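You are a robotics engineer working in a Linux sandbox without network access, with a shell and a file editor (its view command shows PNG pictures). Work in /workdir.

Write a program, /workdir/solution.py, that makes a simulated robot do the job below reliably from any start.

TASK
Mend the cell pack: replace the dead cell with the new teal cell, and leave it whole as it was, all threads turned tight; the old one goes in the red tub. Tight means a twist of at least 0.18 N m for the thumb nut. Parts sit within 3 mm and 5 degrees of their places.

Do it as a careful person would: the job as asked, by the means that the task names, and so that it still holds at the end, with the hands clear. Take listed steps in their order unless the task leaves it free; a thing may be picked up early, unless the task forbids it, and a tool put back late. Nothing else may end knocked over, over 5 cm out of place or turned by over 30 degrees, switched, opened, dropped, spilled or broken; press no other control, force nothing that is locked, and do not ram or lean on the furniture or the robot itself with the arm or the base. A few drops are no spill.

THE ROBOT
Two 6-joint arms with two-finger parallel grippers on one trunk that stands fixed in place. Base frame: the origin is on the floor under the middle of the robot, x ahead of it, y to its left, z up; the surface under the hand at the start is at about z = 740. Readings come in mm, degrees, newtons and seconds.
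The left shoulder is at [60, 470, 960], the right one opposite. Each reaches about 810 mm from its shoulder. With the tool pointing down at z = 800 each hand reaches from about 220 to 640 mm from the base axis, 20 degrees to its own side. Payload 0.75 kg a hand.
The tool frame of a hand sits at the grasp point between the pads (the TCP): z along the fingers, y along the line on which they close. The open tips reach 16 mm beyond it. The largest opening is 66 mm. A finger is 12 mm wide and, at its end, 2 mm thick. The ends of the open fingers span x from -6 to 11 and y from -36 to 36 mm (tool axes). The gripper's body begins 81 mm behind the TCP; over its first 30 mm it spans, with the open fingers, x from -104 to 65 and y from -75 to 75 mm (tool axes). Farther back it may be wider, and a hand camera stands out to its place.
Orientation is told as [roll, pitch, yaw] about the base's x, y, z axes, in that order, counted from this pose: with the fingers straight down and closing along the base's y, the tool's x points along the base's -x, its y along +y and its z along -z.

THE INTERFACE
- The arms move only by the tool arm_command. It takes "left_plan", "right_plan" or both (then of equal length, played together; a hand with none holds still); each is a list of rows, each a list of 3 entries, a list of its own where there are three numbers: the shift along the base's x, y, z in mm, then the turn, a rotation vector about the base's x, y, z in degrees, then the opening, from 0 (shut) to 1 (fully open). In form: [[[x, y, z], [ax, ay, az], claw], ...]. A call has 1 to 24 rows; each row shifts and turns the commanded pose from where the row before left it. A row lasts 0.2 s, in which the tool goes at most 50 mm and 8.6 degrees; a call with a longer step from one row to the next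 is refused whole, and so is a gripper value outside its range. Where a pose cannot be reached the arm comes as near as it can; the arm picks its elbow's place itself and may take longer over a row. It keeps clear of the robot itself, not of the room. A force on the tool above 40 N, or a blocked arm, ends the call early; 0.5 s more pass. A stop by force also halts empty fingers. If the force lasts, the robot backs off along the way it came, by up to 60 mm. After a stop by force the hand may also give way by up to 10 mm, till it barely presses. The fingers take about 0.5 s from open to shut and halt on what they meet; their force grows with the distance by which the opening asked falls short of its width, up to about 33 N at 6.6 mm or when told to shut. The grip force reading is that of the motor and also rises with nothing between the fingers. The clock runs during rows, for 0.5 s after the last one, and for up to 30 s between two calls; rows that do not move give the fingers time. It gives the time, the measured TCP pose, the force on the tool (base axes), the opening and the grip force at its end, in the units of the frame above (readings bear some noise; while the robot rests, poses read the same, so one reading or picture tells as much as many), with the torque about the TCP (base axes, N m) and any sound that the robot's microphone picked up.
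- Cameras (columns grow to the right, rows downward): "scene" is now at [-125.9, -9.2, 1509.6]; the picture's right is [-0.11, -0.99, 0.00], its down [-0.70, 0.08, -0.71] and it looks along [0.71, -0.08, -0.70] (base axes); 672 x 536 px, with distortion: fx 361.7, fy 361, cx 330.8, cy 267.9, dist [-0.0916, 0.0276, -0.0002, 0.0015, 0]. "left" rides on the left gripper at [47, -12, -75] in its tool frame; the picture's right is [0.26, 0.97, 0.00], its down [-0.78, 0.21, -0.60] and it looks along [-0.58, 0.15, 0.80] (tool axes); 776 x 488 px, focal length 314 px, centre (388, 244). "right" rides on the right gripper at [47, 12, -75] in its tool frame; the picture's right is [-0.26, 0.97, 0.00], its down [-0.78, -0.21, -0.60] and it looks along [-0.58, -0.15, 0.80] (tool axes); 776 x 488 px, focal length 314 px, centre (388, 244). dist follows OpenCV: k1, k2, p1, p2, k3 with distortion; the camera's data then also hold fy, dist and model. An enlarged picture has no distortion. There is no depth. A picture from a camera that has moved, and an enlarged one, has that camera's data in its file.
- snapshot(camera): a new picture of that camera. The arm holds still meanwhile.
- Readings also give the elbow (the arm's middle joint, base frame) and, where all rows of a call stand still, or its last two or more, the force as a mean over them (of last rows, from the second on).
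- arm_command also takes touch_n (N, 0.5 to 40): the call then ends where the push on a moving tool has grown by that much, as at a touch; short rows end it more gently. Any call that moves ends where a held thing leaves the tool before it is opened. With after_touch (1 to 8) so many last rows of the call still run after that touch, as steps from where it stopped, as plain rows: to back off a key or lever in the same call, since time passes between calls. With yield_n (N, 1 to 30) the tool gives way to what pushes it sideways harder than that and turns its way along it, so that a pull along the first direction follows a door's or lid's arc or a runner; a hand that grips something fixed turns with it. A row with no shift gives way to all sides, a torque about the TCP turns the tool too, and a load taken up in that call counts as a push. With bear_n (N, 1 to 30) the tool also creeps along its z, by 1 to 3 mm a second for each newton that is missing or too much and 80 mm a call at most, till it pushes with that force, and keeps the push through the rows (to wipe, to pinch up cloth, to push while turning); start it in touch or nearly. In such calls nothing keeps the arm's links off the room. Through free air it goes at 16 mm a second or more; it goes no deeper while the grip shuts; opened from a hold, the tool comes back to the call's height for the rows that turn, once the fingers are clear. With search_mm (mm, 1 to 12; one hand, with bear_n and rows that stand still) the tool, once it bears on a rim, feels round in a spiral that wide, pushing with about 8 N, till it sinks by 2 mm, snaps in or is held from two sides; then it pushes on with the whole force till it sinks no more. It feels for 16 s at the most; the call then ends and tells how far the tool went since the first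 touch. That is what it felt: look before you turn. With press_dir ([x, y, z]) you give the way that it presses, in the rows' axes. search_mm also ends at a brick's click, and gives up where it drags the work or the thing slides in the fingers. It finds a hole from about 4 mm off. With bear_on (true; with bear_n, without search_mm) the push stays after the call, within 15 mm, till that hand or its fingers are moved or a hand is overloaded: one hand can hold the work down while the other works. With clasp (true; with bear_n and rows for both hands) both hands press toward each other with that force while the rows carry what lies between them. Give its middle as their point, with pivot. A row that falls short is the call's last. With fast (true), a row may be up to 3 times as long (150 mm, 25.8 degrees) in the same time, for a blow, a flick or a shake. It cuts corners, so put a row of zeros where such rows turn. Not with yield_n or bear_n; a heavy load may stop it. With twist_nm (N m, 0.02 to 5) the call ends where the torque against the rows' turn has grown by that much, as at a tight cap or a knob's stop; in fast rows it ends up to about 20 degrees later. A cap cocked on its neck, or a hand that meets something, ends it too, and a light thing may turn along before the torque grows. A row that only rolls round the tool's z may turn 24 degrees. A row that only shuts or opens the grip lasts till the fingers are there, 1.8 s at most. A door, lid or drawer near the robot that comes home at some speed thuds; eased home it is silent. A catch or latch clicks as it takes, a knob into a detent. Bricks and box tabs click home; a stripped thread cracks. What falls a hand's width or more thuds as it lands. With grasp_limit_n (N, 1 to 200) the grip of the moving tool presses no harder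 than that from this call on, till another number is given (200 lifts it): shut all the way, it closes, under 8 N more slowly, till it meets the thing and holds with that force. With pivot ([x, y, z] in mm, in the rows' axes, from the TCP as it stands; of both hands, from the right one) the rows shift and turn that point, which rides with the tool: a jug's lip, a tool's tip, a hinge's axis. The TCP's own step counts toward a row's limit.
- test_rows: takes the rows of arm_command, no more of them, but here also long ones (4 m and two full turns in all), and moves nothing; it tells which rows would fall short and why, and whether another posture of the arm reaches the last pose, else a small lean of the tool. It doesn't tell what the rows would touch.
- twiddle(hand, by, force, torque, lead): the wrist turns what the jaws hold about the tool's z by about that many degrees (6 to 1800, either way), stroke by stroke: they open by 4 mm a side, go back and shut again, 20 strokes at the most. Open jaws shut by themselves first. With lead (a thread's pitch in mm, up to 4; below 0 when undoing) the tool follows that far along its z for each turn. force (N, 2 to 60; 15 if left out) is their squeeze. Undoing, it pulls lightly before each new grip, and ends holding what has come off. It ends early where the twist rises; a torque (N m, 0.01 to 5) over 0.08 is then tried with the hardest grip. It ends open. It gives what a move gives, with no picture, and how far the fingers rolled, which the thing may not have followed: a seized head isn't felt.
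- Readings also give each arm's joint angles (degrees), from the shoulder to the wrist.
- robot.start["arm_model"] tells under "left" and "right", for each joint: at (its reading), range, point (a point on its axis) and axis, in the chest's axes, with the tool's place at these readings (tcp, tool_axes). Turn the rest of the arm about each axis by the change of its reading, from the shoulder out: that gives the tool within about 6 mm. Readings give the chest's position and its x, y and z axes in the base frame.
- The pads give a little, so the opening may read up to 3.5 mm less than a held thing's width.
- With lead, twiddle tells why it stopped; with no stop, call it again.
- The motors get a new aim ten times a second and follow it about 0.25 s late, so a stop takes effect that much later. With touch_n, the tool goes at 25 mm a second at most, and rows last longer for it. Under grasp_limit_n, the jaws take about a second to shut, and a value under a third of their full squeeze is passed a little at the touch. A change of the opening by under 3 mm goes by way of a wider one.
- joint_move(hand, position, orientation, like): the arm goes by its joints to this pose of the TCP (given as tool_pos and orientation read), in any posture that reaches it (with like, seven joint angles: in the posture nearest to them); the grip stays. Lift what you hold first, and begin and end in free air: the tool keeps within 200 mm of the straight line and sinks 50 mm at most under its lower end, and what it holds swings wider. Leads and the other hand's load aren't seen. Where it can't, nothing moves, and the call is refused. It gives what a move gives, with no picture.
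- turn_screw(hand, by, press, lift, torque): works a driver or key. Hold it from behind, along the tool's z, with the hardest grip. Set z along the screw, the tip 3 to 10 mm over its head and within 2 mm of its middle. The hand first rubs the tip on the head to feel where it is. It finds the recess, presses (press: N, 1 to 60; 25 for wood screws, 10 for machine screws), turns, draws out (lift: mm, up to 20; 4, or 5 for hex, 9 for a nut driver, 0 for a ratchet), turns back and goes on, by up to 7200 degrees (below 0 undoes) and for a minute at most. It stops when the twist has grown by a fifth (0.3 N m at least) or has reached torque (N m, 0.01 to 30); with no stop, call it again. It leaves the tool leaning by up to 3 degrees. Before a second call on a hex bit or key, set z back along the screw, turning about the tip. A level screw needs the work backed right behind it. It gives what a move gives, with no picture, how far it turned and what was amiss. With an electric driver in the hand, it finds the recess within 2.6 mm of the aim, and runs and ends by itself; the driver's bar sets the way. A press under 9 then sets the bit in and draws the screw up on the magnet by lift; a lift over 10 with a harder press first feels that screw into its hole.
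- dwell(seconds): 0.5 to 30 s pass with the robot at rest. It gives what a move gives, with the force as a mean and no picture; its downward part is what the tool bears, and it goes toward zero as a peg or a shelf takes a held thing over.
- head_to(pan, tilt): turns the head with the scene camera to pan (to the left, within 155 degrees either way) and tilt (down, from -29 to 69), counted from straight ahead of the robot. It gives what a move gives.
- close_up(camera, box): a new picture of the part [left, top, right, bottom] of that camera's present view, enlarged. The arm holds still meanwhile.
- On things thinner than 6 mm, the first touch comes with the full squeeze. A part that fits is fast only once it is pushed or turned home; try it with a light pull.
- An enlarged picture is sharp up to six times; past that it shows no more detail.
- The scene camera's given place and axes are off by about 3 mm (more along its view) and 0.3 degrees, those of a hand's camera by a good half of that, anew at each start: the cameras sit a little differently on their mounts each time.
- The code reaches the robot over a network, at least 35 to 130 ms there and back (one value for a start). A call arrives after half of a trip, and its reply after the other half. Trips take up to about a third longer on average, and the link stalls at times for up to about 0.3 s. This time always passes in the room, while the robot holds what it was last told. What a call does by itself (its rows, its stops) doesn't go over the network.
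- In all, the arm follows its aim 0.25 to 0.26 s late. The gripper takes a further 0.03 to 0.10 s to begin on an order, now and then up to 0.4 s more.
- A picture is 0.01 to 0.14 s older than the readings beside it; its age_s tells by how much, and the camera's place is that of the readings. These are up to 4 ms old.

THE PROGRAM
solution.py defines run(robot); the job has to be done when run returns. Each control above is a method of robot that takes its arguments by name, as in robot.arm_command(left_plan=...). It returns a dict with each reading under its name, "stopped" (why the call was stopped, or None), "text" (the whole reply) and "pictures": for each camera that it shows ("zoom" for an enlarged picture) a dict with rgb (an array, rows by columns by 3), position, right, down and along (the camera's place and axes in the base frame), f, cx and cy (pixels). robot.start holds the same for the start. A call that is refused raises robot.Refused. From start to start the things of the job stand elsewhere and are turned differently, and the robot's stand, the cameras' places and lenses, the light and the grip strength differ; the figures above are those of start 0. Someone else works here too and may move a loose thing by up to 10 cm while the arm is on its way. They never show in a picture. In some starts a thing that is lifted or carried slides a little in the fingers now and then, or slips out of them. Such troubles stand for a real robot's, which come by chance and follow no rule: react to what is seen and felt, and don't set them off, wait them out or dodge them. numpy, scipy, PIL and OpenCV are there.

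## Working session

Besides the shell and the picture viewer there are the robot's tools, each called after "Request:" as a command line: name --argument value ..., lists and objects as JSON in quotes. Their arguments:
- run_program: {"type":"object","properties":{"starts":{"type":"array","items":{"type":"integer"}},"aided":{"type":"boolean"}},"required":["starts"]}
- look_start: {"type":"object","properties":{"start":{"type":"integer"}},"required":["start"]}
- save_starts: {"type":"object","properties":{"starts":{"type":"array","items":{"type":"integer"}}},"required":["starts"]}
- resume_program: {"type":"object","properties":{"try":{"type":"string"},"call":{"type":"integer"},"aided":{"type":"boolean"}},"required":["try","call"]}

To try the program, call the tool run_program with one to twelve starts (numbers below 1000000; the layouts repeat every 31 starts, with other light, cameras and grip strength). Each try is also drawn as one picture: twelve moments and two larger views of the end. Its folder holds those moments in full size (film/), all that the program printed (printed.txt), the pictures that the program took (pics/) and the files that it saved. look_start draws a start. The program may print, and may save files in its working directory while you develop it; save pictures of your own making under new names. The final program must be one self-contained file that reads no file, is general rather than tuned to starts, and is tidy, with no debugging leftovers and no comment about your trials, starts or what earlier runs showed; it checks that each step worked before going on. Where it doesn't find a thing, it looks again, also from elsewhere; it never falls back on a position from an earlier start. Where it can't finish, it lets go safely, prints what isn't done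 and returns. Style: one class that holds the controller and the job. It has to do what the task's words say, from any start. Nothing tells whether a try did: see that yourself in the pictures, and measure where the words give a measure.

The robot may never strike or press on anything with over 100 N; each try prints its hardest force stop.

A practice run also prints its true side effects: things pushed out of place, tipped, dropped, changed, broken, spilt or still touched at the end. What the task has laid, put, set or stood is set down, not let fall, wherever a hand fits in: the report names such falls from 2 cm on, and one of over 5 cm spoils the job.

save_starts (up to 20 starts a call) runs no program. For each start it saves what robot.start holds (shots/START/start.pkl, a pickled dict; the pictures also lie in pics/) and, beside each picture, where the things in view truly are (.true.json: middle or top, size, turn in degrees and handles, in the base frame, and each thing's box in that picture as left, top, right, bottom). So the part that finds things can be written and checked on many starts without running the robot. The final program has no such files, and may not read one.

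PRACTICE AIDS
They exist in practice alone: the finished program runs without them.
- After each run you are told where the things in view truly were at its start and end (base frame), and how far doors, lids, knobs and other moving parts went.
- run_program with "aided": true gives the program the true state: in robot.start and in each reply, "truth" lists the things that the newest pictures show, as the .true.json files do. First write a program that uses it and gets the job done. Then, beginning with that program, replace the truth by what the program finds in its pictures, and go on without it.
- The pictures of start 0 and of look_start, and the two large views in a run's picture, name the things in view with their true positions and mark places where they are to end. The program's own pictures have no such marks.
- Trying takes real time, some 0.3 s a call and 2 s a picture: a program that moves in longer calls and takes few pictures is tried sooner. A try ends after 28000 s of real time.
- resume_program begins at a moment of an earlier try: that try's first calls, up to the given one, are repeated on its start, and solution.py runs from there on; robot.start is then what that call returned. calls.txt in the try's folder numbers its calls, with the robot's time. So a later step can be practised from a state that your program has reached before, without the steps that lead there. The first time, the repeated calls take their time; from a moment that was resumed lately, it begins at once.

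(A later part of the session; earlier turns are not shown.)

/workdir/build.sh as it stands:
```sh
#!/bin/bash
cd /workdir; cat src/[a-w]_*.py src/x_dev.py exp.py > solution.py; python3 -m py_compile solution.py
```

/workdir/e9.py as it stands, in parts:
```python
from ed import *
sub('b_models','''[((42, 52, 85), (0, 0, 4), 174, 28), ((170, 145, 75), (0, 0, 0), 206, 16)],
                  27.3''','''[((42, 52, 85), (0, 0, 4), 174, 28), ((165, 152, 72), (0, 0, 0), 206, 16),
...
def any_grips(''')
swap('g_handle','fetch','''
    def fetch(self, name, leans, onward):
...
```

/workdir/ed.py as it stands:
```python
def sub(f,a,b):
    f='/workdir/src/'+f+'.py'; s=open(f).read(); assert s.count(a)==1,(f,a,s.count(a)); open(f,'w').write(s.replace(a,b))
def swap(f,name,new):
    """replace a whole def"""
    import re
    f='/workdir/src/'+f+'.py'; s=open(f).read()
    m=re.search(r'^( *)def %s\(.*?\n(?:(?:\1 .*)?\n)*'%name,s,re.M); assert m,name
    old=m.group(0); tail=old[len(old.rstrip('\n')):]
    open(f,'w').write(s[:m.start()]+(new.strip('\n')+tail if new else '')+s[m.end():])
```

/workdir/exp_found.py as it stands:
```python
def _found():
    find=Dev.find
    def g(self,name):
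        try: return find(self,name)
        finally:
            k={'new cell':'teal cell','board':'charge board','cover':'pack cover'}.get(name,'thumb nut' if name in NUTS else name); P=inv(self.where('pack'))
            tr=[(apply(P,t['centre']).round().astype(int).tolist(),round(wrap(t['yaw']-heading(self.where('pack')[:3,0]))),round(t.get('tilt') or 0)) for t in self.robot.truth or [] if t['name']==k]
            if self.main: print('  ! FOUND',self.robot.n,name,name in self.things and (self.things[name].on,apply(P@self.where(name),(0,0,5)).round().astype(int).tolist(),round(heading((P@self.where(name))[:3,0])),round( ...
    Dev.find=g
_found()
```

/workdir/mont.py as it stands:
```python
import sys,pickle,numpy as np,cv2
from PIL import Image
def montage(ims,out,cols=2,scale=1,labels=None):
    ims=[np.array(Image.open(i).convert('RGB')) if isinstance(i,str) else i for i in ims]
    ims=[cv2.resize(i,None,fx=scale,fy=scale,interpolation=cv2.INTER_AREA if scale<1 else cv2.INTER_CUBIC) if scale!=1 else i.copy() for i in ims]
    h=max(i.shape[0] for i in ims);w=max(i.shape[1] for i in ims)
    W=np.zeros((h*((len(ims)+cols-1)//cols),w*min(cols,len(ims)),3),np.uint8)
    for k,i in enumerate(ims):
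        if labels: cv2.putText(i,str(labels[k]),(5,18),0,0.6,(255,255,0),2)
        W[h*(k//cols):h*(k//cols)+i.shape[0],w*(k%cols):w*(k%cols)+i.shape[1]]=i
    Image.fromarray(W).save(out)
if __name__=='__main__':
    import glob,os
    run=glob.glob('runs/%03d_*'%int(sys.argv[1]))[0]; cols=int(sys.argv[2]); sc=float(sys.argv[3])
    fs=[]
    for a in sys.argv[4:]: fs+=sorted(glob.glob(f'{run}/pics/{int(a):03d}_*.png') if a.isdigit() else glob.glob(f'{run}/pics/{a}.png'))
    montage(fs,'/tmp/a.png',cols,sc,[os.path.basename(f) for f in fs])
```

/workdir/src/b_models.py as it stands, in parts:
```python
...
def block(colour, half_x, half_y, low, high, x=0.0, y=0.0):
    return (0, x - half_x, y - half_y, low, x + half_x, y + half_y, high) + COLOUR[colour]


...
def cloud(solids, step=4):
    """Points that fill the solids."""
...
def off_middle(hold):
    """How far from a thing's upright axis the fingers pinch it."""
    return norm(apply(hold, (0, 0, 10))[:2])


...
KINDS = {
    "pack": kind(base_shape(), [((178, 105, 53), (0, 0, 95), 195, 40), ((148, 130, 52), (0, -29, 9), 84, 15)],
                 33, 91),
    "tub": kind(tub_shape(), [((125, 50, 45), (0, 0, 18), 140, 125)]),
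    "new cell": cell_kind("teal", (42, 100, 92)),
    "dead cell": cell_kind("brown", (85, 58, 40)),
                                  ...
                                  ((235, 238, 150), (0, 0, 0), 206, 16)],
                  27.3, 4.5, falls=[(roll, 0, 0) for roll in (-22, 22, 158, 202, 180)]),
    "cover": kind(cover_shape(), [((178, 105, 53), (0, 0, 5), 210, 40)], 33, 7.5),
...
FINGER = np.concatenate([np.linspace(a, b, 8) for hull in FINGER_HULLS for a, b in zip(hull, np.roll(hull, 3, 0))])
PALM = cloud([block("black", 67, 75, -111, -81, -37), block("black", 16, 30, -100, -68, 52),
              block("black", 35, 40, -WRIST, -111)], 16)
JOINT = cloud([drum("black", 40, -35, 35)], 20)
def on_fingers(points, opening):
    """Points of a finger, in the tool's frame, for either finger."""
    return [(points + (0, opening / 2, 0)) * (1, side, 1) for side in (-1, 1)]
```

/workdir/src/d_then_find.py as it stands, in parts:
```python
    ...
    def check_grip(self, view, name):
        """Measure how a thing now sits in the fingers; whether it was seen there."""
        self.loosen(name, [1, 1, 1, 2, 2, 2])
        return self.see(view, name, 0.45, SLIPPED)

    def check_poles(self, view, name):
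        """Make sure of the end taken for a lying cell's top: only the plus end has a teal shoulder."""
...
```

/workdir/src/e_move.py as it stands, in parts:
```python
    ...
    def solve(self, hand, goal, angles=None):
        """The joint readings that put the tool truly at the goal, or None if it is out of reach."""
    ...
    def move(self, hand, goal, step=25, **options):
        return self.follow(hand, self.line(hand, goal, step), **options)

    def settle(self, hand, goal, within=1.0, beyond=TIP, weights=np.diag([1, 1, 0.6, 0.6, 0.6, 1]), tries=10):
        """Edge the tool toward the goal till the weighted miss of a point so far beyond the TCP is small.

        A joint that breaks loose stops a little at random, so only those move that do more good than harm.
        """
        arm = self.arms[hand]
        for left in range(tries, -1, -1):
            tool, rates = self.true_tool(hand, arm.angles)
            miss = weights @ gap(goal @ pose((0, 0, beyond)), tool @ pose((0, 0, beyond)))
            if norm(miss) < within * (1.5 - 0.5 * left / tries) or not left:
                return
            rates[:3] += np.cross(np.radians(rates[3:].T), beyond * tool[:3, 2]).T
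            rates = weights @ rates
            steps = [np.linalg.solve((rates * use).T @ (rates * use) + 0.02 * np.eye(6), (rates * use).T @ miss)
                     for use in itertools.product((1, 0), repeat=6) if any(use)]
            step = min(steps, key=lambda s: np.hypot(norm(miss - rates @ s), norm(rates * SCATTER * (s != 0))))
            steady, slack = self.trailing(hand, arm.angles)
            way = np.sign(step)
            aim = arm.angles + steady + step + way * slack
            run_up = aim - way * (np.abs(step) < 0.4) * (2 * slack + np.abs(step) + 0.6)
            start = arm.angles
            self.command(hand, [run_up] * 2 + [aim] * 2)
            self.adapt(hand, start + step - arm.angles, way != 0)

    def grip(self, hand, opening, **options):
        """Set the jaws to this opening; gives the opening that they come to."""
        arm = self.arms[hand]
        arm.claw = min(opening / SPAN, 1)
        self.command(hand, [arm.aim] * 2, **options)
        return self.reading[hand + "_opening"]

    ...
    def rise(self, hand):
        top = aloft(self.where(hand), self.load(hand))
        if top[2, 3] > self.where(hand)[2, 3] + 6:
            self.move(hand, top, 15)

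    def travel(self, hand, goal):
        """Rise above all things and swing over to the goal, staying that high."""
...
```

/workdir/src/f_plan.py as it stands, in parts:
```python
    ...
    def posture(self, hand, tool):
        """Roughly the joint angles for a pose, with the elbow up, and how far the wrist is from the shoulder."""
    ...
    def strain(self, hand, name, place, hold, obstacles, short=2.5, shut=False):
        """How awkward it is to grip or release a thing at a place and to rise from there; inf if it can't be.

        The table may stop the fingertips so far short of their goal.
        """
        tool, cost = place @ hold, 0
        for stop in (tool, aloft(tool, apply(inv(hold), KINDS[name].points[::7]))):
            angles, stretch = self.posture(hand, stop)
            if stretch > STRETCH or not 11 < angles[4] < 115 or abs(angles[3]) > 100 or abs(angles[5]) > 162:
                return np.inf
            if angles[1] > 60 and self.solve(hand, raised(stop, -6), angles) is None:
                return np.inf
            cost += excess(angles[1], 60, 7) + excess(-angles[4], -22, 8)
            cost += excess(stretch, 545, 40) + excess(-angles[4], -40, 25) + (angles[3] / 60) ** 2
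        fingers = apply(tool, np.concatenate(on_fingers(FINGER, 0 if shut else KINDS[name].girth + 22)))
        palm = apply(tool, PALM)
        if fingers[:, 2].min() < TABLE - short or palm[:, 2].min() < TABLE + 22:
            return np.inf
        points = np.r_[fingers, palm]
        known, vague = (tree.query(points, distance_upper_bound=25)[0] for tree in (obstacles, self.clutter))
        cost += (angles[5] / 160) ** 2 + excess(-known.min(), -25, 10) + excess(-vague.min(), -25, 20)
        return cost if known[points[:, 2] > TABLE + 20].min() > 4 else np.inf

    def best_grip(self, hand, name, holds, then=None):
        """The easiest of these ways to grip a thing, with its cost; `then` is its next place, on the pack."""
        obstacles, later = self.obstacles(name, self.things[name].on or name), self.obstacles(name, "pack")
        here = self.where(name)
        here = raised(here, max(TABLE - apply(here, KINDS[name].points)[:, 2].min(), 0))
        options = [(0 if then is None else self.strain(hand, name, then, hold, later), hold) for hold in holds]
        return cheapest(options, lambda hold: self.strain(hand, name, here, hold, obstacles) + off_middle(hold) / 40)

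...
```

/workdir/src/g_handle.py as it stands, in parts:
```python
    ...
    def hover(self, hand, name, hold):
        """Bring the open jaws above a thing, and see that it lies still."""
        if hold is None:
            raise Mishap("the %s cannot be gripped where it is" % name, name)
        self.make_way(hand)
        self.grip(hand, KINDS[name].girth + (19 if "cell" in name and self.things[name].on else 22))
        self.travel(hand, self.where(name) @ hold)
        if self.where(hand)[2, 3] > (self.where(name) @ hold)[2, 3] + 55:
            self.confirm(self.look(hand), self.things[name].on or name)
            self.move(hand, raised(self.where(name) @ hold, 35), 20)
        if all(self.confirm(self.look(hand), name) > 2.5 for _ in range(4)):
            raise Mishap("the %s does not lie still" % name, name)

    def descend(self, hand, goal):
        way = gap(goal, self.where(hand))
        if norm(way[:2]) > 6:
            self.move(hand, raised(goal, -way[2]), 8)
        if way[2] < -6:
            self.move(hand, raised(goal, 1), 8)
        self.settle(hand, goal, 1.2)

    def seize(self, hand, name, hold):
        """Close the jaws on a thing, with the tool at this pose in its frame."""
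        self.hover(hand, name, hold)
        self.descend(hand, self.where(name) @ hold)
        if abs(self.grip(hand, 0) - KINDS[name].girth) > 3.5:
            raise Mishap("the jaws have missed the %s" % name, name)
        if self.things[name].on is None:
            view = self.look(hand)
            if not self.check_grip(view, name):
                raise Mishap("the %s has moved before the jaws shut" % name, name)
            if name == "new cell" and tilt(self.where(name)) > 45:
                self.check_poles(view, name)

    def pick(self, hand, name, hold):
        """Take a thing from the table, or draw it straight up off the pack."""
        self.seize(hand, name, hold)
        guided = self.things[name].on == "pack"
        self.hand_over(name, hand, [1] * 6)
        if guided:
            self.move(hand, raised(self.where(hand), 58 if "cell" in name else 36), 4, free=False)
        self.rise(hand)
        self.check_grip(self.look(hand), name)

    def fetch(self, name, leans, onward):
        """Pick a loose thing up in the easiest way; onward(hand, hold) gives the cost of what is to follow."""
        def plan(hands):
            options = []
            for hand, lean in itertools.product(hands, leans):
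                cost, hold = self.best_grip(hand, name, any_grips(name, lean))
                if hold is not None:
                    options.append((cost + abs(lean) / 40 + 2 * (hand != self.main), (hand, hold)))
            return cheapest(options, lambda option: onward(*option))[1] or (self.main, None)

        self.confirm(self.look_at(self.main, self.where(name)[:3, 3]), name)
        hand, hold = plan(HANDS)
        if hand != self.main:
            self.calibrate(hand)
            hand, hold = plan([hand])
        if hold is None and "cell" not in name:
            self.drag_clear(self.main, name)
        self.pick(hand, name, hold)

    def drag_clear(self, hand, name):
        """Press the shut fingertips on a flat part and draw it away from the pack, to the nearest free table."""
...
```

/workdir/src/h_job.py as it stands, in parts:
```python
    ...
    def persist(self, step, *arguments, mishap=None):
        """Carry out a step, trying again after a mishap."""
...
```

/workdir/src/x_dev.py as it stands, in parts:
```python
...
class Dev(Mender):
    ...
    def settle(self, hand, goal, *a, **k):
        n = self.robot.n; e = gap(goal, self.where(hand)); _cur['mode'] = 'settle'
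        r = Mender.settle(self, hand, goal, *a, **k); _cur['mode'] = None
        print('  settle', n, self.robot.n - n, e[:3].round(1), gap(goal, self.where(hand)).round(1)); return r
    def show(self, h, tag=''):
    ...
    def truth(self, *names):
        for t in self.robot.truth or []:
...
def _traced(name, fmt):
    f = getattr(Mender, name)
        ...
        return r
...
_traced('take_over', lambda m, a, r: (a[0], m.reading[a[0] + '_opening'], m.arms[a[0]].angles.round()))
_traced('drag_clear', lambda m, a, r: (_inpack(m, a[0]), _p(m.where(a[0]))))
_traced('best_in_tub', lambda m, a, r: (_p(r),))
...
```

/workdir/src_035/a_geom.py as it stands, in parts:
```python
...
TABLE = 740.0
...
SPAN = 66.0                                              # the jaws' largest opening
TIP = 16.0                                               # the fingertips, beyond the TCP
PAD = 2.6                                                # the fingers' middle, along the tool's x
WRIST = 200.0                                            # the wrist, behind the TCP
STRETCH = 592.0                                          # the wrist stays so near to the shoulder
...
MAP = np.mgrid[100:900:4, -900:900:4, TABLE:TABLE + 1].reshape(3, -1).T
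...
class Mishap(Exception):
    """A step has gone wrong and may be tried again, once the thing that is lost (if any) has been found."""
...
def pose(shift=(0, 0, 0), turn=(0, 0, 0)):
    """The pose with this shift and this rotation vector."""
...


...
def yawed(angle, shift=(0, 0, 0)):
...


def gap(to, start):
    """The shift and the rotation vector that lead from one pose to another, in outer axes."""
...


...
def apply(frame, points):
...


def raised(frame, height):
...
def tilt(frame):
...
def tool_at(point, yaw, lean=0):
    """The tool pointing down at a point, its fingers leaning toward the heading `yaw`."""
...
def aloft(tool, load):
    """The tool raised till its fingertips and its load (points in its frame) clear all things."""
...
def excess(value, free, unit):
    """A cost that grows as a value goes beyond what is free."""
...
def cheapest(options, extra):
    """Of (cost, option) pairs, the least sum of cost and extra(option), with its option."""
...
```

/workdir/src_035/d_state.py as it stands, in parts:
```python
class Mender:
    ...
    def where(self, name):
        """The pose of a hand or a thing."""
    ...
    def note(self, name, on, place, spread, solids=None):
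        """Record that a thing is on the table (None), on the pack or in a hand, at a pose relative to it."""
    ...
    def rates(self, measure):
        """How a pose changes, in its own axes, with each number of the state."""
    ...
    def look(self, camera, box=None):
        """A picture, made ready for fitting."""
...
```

```bash
cd /workdir && cat > e10.py <<'E'
from ed import *
sub('b_models','falls=[(roll, 0, 0) for roll in (-22, 22, 158, 202, 180)]','falls=[(180, 0, 0)]')
sub('b_models','''PALM = cloud([block("black", 67, 75, -111, -81, -37), block("black", 16, 30, -100, -68, 52),
              block("black", 35, 40, -WRIST, -111)], 16)''','''PALM = np.r_[cloud([block("black", 67, 75, -81, -81, -37)], 8)[::2],
             cloud([block("black", 67, 75, -111, -96, -37), block("black", 16, 30, -100, -68, 52),
                    block("black", 35, 40, -WRIST, -111)], 16)]''')
sub('b_models','''    return [(points + (0, opening / 2, 0)) * (1, side, 1) for side in (-1, 1)]
''','''    return [(points + (0, opening / 2, 0)) * (1, side, 1) for side in (-1, 1)]


def fingers_at(tool, opening):
    return apply(tool, np.concatenate(on_fingers(FINGER, opening)))
''')
sub('a_geom','''TIP = 16.0   ''','''WIDE, NARROW = 22, 10                                    # their gape beyond a thing, with and without room
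TIP = 16.0   ''')
swap('f_plan','strain','''
    def strain(self, hand, name, place, hold, obstacles, short=2.5, gape=WIDE):
        """How awkward it is to grip or release a thing at a place and to rise from there; inf if it can't be.

        The table may stop the fingertips so far short of their goal.
        """
        tool, cost = place @ hold, 0
        for stop in (tool, aloft(tool, apply(inv(hold), KINDS[name].points[::7]))):
            angles, stretch = self.posture(hand, stop)
            if stretch > STRETCH or not 11 < angles[4] < 115 or abs(angles[3]) > 100 or abs(angles[5]) > 162:
                return np.inf
            if angles[1] > 60 and self.solve(hand, raised(stop, -6), angles) is None:
                return np.inf
            cost += excess(angles[1], 60, 7) + excess(-angles[4], -22, 8)
            cost += excess(stretch, 545, 40) + excess(-angles[4], -40, 25) + (angles[3] / 60) ** 2
        fingers, palm = fingers_at(tool, KINDS[name].girth + gape), apply(tool, PALM)
        if fingers[:, 2].min() < TABLE - short or palm[:, 2].min() < TABLE + 22:
            return np.inf
        points = np.r_[fingers, palm]
        known, vague = (tree.query(points, distance_upper_bound=25)[0].min() for tree in (obstacles, self.clutter))
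        cost += (angles[5] / 160) ** 2 + excess(-known, -25, 10) + excess(-vague, -25, 20)
        return cost if known > 3.5 else np.inf
''')
sub('f_plan','''        options = [(0 if then is None else self.strain(hand, name, then, hold, later), hold) for hold in holds]
        return cheapest(options, lambda hold: self.strain(hand, name, here, hold, obstacles) + off_middle(hold) / 40)''',
'''        options = [(off_middle(hold) / 40 + (0 if then is None else self.strain(hand, name, then, hold, later)), hold)
                   for hold in holds]
        return cheapest(options, lambda hold: self.strain(hand, name, here, hold, obstacles, 3, NARROW))''')
swap('g_handle','seize','''
    def seize(self, hand, name, hold):
        """Close the jaws on a thing, with the tool at this pose in its frame."""
        self.hover(hand, name, hold)
        goal, girth, loose = self.where(name) @ hold, KINDS[name].girth, self.things[name].on is None
        if loose and self.obstacles(name).query(fingers_at(goal, girth + WIDE))[0].min() < 6:
            self.grip(hand, girth + NARROW)
        if loose and name == "board":
            # The board is so thin that the fingertips have to rest on the table.
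            self.descend(hand, raised(goal, 4))
            self.move(hand, raised(goal, -1.5), 2, free=False)
        else:
            self.descend(hand, goal)
        if abs(self.grip(hand, 0) - girth) > 3.5:
            raise Mishap("the jaws have missed the %s" % name, name)
        if loose:
            view = self.look(hand)
            if not self.check_grip(view, name):
                raise Mishap("the %s has moved before the jaws shut" % name, name)
            if name == "new cell" and tilt(self.where(name)) > 45:
                self.check_poles(view, name)
''')
sub('g_handle','''self.things[name].on else 22))''','''self.things[name].on else WIDE))''')
sub('f_plan','''KINDS[name].girth + 22)))''','''KINDS[name].girth + WIDE)))''')
sub('g_handle','''        if hold is None and "cell" not in name:
            self.drag_clear(self.main, name)''','''        if hold is None:
            self.sweep_clear(self.main, name)''')
swap('g_handle','drag_clear','''
    def sweep_clear(self, hand, name):
        """Sweep a part that lies against the pack away from it: the shut fingertips push it, or ride on it and drag it."""
        pack, girth, obstacles = self.where("pack"), KINDS[name].girth, self.obstacles(name)
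        x, y, _ = apply(inv(pack), self.where(name)[:3, 3])
        outward = pack @ yawed(90 * np.sign(y), (x, 0, 0))
        first = max(abs(y) - girth / 2 - 8, 27)
        stops = [outward @ pose((out, 0, np.interp(out, (42, 50), (8, -1)))) for out in np.arange(first, 75, 3)
                 if self.ground[np.argmin(norm(MAP - apply(outward, (out + 20, 0, 0)), axis=1))]]
        if not stops or abs(x) > 180:
            return
        holds = [pose(turn=(0, lean, 0)) @ tool_at((0, 0, 0), yaw) @ pose((-PAD, 0, -TIP))
                 for lean in (10, 20, 30) for yaw in range(0, 360, 30)]
        hold = cheapest([(0, hold) for hold in holds],
                        lambda hold: self.strain(hand, name, raised(stops[0], 10), hold, obstacles, gape=-girth))[1]
        if hold is not None:
            self.grip(hand, 0)
            self.travel(hand, stops[0] @ hold)
            self.descend(hand, raised(stops[0] @ hold, 16))
            self.move(hand, [stop @ hold for stop in stops], 4, free=False)
            self.rise(hand)
''')
sub('e_move','''            rates[:3] += np.cross(np.radians(rates[3:].T)''','''            if norm(self.reading[hand + "_contact_force"]) > 28:
                raise Mishap("the %s hand has met something" % hand)
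            rates[:3] += np.cross(np.radians(rates[3:].T)''')
sub('x_dev',"_traced('drag_clear'","_traced('sweep_clear'")
sub('x_dev',"""gap(goal, self.where(hand)).round(1)); return r""","""gap(goal, self.where(hand)).round(1), 'F %.0f %.0f' % (F, norm(self.reading[hand + '_contact_force']))); return r""")
sub('x_dev',"""_cur['mode'] = 'settle'""","""_cur['mode'] = 'settle'; F = norm(self.reading[hand + '_contact_force'])""")
E
python3 e10.py; for s in 300 303 306; do ls runs/039_start$s/views | tr '\n' ' ' | sed 's/.pkl//g' | grep -o "0\(29\|3[0-5]\)[0-9]" | tr '\n' ' '; echo; done
cat exp_found.py > exp.py; cat >> exp.py <<'E'
_CASES={'300':('039_start300',318),'303':('039_start303',305),'306':('039_start306',350)}
RESUME=_CASES[_os.getcwd().split('start')[-1].split('/')[0]] if 'start' in _os.getcwd() else None
def experiment(m):
    m.note('board',None,m.where('pack')@pose((0,0,100)),[1]*6)
    m.persist(m.take_off,'board',mishap=Mishap('x','board')); m.truth('charge board')
E
./build.sh; python3 -c "
from off import *
print(len(PALM), len(np.unique(PALM,axis=0)))"
```

```text
0292 0299 0303 0306 0309 0312 0314 0316 0318 0320 0323 0325 0326 0341 0345 0348 0351 0354 0356 0358 
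0291 0298 0302 0303 0305 0307 0310 0312 0324 0328 0329 0331 0333 0336 0338 0346 0350 0351 0353 0355 0358 
0293 0299 0303 0305 0308 0310 0313 0316 0323 0328 0330 0336 0343 0347 0348 0350 0352 0355 
954 954
```

Request:
resume_program --try "039_start303" --call 305 --aided true

```text
start 303: the program ran to its end; ended at 785 s after 72 calls; force stops 0; side effects: none; picture: runs/040_start303/film.png
truly, at the start (base frame, mm): cell pack base middle [557.0, 221.0, 794.0], turned -52.0 degrees; teal cell middle [517.0, 272.0, 785.0], turned -52.0 degrees; teal cell middle [533.0, 251.0, 785.0], turned -52.0 degrees; teal cell middle [549.0, 231.0, 785.0], turned -52.0 degrees; teal cell middle [516.0, -143.0, 772.0], turned -173.0 degrees; teal cell middle [581.0, 190.0, 785.0], turned -52.0 degrees; teal cell middle [597.0, 169.0, 785.0], turned -52.0 degrees; cell spacer middle [557.0, 221.0, 805.0], turned -52.0 degrees; charge board middle [557.0, 220.0, 823.0], turned -52.0 degrees; pack cover middle [557.0, 221.0, 832.0], turned -52.0 degrees; thumb nut middle [498.0, 296.0, 844.0], turned -52.0 degrees; thumb nut middle [616.0, 145.0, 844.0], turned -52.0 degrees; dead cell middle [565.0, 210.0, 785.0], turned -52.0 degrees; red tub top [432.0, -78.0, 744.0], turned -90.0 degrees; reject tub middle [432.0, -78.0, 757.0], turned -90.0 degrees; turbine casing middle [412.0, 575.0, 762.0], turned 180.0 degrees
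truly, at the end (base frame, mm): cell pack base middle [458.0, 277.0, 794.0], turned -52.0 degrees; teal cell middle [417.0, 328.0, 785.0], turned -52.0 degrees; teal cell middle [433.0, 308.0, 785.0], turned -52.0 degrees; teal cell middle [450.0, 288.0, 785.0], turned -52.0 degrees; teal cell middle [367.0, 55.0, 772.0], turned -158.0 degrees; teal cell middle [482.0, 247.0, 785.0], turned -52.0 degrees; teal cell middle [498.0, 226.0, 785.0], turned -52.0 degrees; cell spacer middle [458.0, 277.0, 805.0], turned -52.0 degrees; charge board middle [399.0, 174.0, 745.0], turned -60.0 degrees; pack cover middle [531.0, 371.0, 744.0], turned -45.0 degrees; thumb nut middle [547.0, 462.0, 747.0], turned -116.0 degrees; thumb nut middle [355.0, 113.0, 747.0], turned -137.0 degrees; dead cell middle [466.0, 267.0, 785.0], turned -52.0 degrees; red tub top [432.0, -78.0, 744.0], turned -90.0 degrees; reject tub middle [432.0, -78.0, 757.0], turned -90.0 degrees; cell holder middle [587.0, -78.0, 750.0], turned -90.0 degrees
```

```bash
cd /workdir && W=140 ./lg 40 | grep -v "^ fit"
```

```text
 find 314 board (None, '[422. 239. 748.] yaw -233 lean 1') 7.4s
 ! FOUND 314 board (None, [9, -50, 3], -1, 179) true [([12, -49, 9], 0, 150)]
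 settle 319 1 [2.3 0.4 -0.6] [0.2 0.5 -0.5 0.7 0.2 -0.2] F 5 5
 descend 320 left [438. 245. 780.] yaw -52 lean 20 [38. 32. 104. -26. 43. 7.] 0.1s
 move 321 [8.8, -5.1, -1.4] [-3.2 0.1 -5.7 0.3 0.6 0.2] [-35. -28.] 0.1s
 sweep_clear 322 [15.6 -77.6 151.5] [405. 217. 892.] yaw -52 lean 20 0.3s
the board cannot be gripped where it is; trying again
 find 333 board (None, '[395. 215. 749.] yaw -237 lean 2') 7.3s
 ! FOUND 333 board (None, [11, -87, 4], -5, 178) true [([12, -86, 5], -5, 180)]
 settle 341 1 [1.1 -0.2 -0.] [0. -0.1 0.1 -0.2 -0.3 -0.2] F 5 3
 descend 342 left [394. 214. 758.] yaw -57 lean 3 [36. 33. 105. 5. 40. -24.] 0.0s
 seize 345 26.9 32.6 0.7s
 settle 353 1 [1.4 0.6 0.3] [-0.3 0.4 0.5 0.1 0.3 0.4] F 13 11
 take_over 357 right 4.8 [37. 21. 79. 42. 54. 22.] 0.1s
 roll 358 [243.3 -223.6 283.6] J6 -158 Mz 0.06 o 4.8 0.0s
 settle 363 0 [-0.4 -0.9 -0.1] [-0.4 -0.9 -0.1 0. 0.1 0.] F 16 16
 take_over 366 left 27.1 [40. 30. 71. 38. 55. -66.] 0.1s
 best_spot 368 left board 0.3 [395. 175. 740.] yaw -60 lean 0 0.4s
 settle 372 0 [0.4 -0.9 1.4] [0.4 -0.9 1.4 -0.2 0. 0.2] F 5 5
 truth charge board [399.0, 174.0, 745.0] -60.0 0 [740.0, 750.0]
MARK end 377 t 785.1
cpu 26.209499474
```

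```bash
cd /workdir && cat exp.py | head -80 && cat build.sh final.sh && wc -l src/*.py
```

```text
def _found():
    find=Dev.find
    def g(self,name):
        try: return find(self,name)
        finally:
            k={'new cell':'teal cell','board':'charge board','cover':'pack cover'}.get(name,'thumb nut' if name in NUTS else name); P=inv(self.where('pack'))
            tr=[(apply(P,t['centre']).round().astype(int).tolist(),round(wrap(t['yaw']-heading(self.where('pack')[:3,0]))),round(t.get('tilt') or 0)) for t in self.robot.truth or [] if t['name']==k]
            if self.main: print('  ! FOUND',self.robot.n,name,name in self.things and (self.things[name].on,apply(P@self.where(name),(0,0,5)).round().astype(int).tolist(),round(heading((P@self.where(name))[:3,0])),round(tilt(self.where(name)))),'true',[t for t in tr if k!='teal cell' or abs(t[0][2]-45)>2 or abs(t[0][1])>3])
    Dev.find=g
_found()
_CASES={'300':('039_start300',318),'303':('039_start303',305),'306':('039_start306',350)}
RESUME=_CASES[_os.getcwd().split('start')[-1].split('/')[0]] if 'start' in _os.getcwd() else None
def experiment(m):
    m.note('board',None,m.where('pack')@pose((0,0,100)),[1]*6)
    m.persist(m.take_off,'board',mishap=Mishap('x','board')); m.truth('charge board')
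#!/bin/bash
cd /workdir; cat src/[a-w]_*.py src/x_dev.py exp.py > solution.py; python3 -m py_compile solution.py
#!/bin/bash
cd /workdir; cat src/[a-w]_*.py > solution.py; python3 -m py_compile solution.py; wc -l solution.py
  122 src/a_geom.py
  157 src/b_models.py
  257 src/c_vision.py
  246 src/d_state.py
  172 src/d_then_find.py
  191 src/e_move.py
  127 src/f_plan.py
  263 src/g_handle.py
  247 src/h_job.py
  103 src/x_dev.py
 1885 total
```

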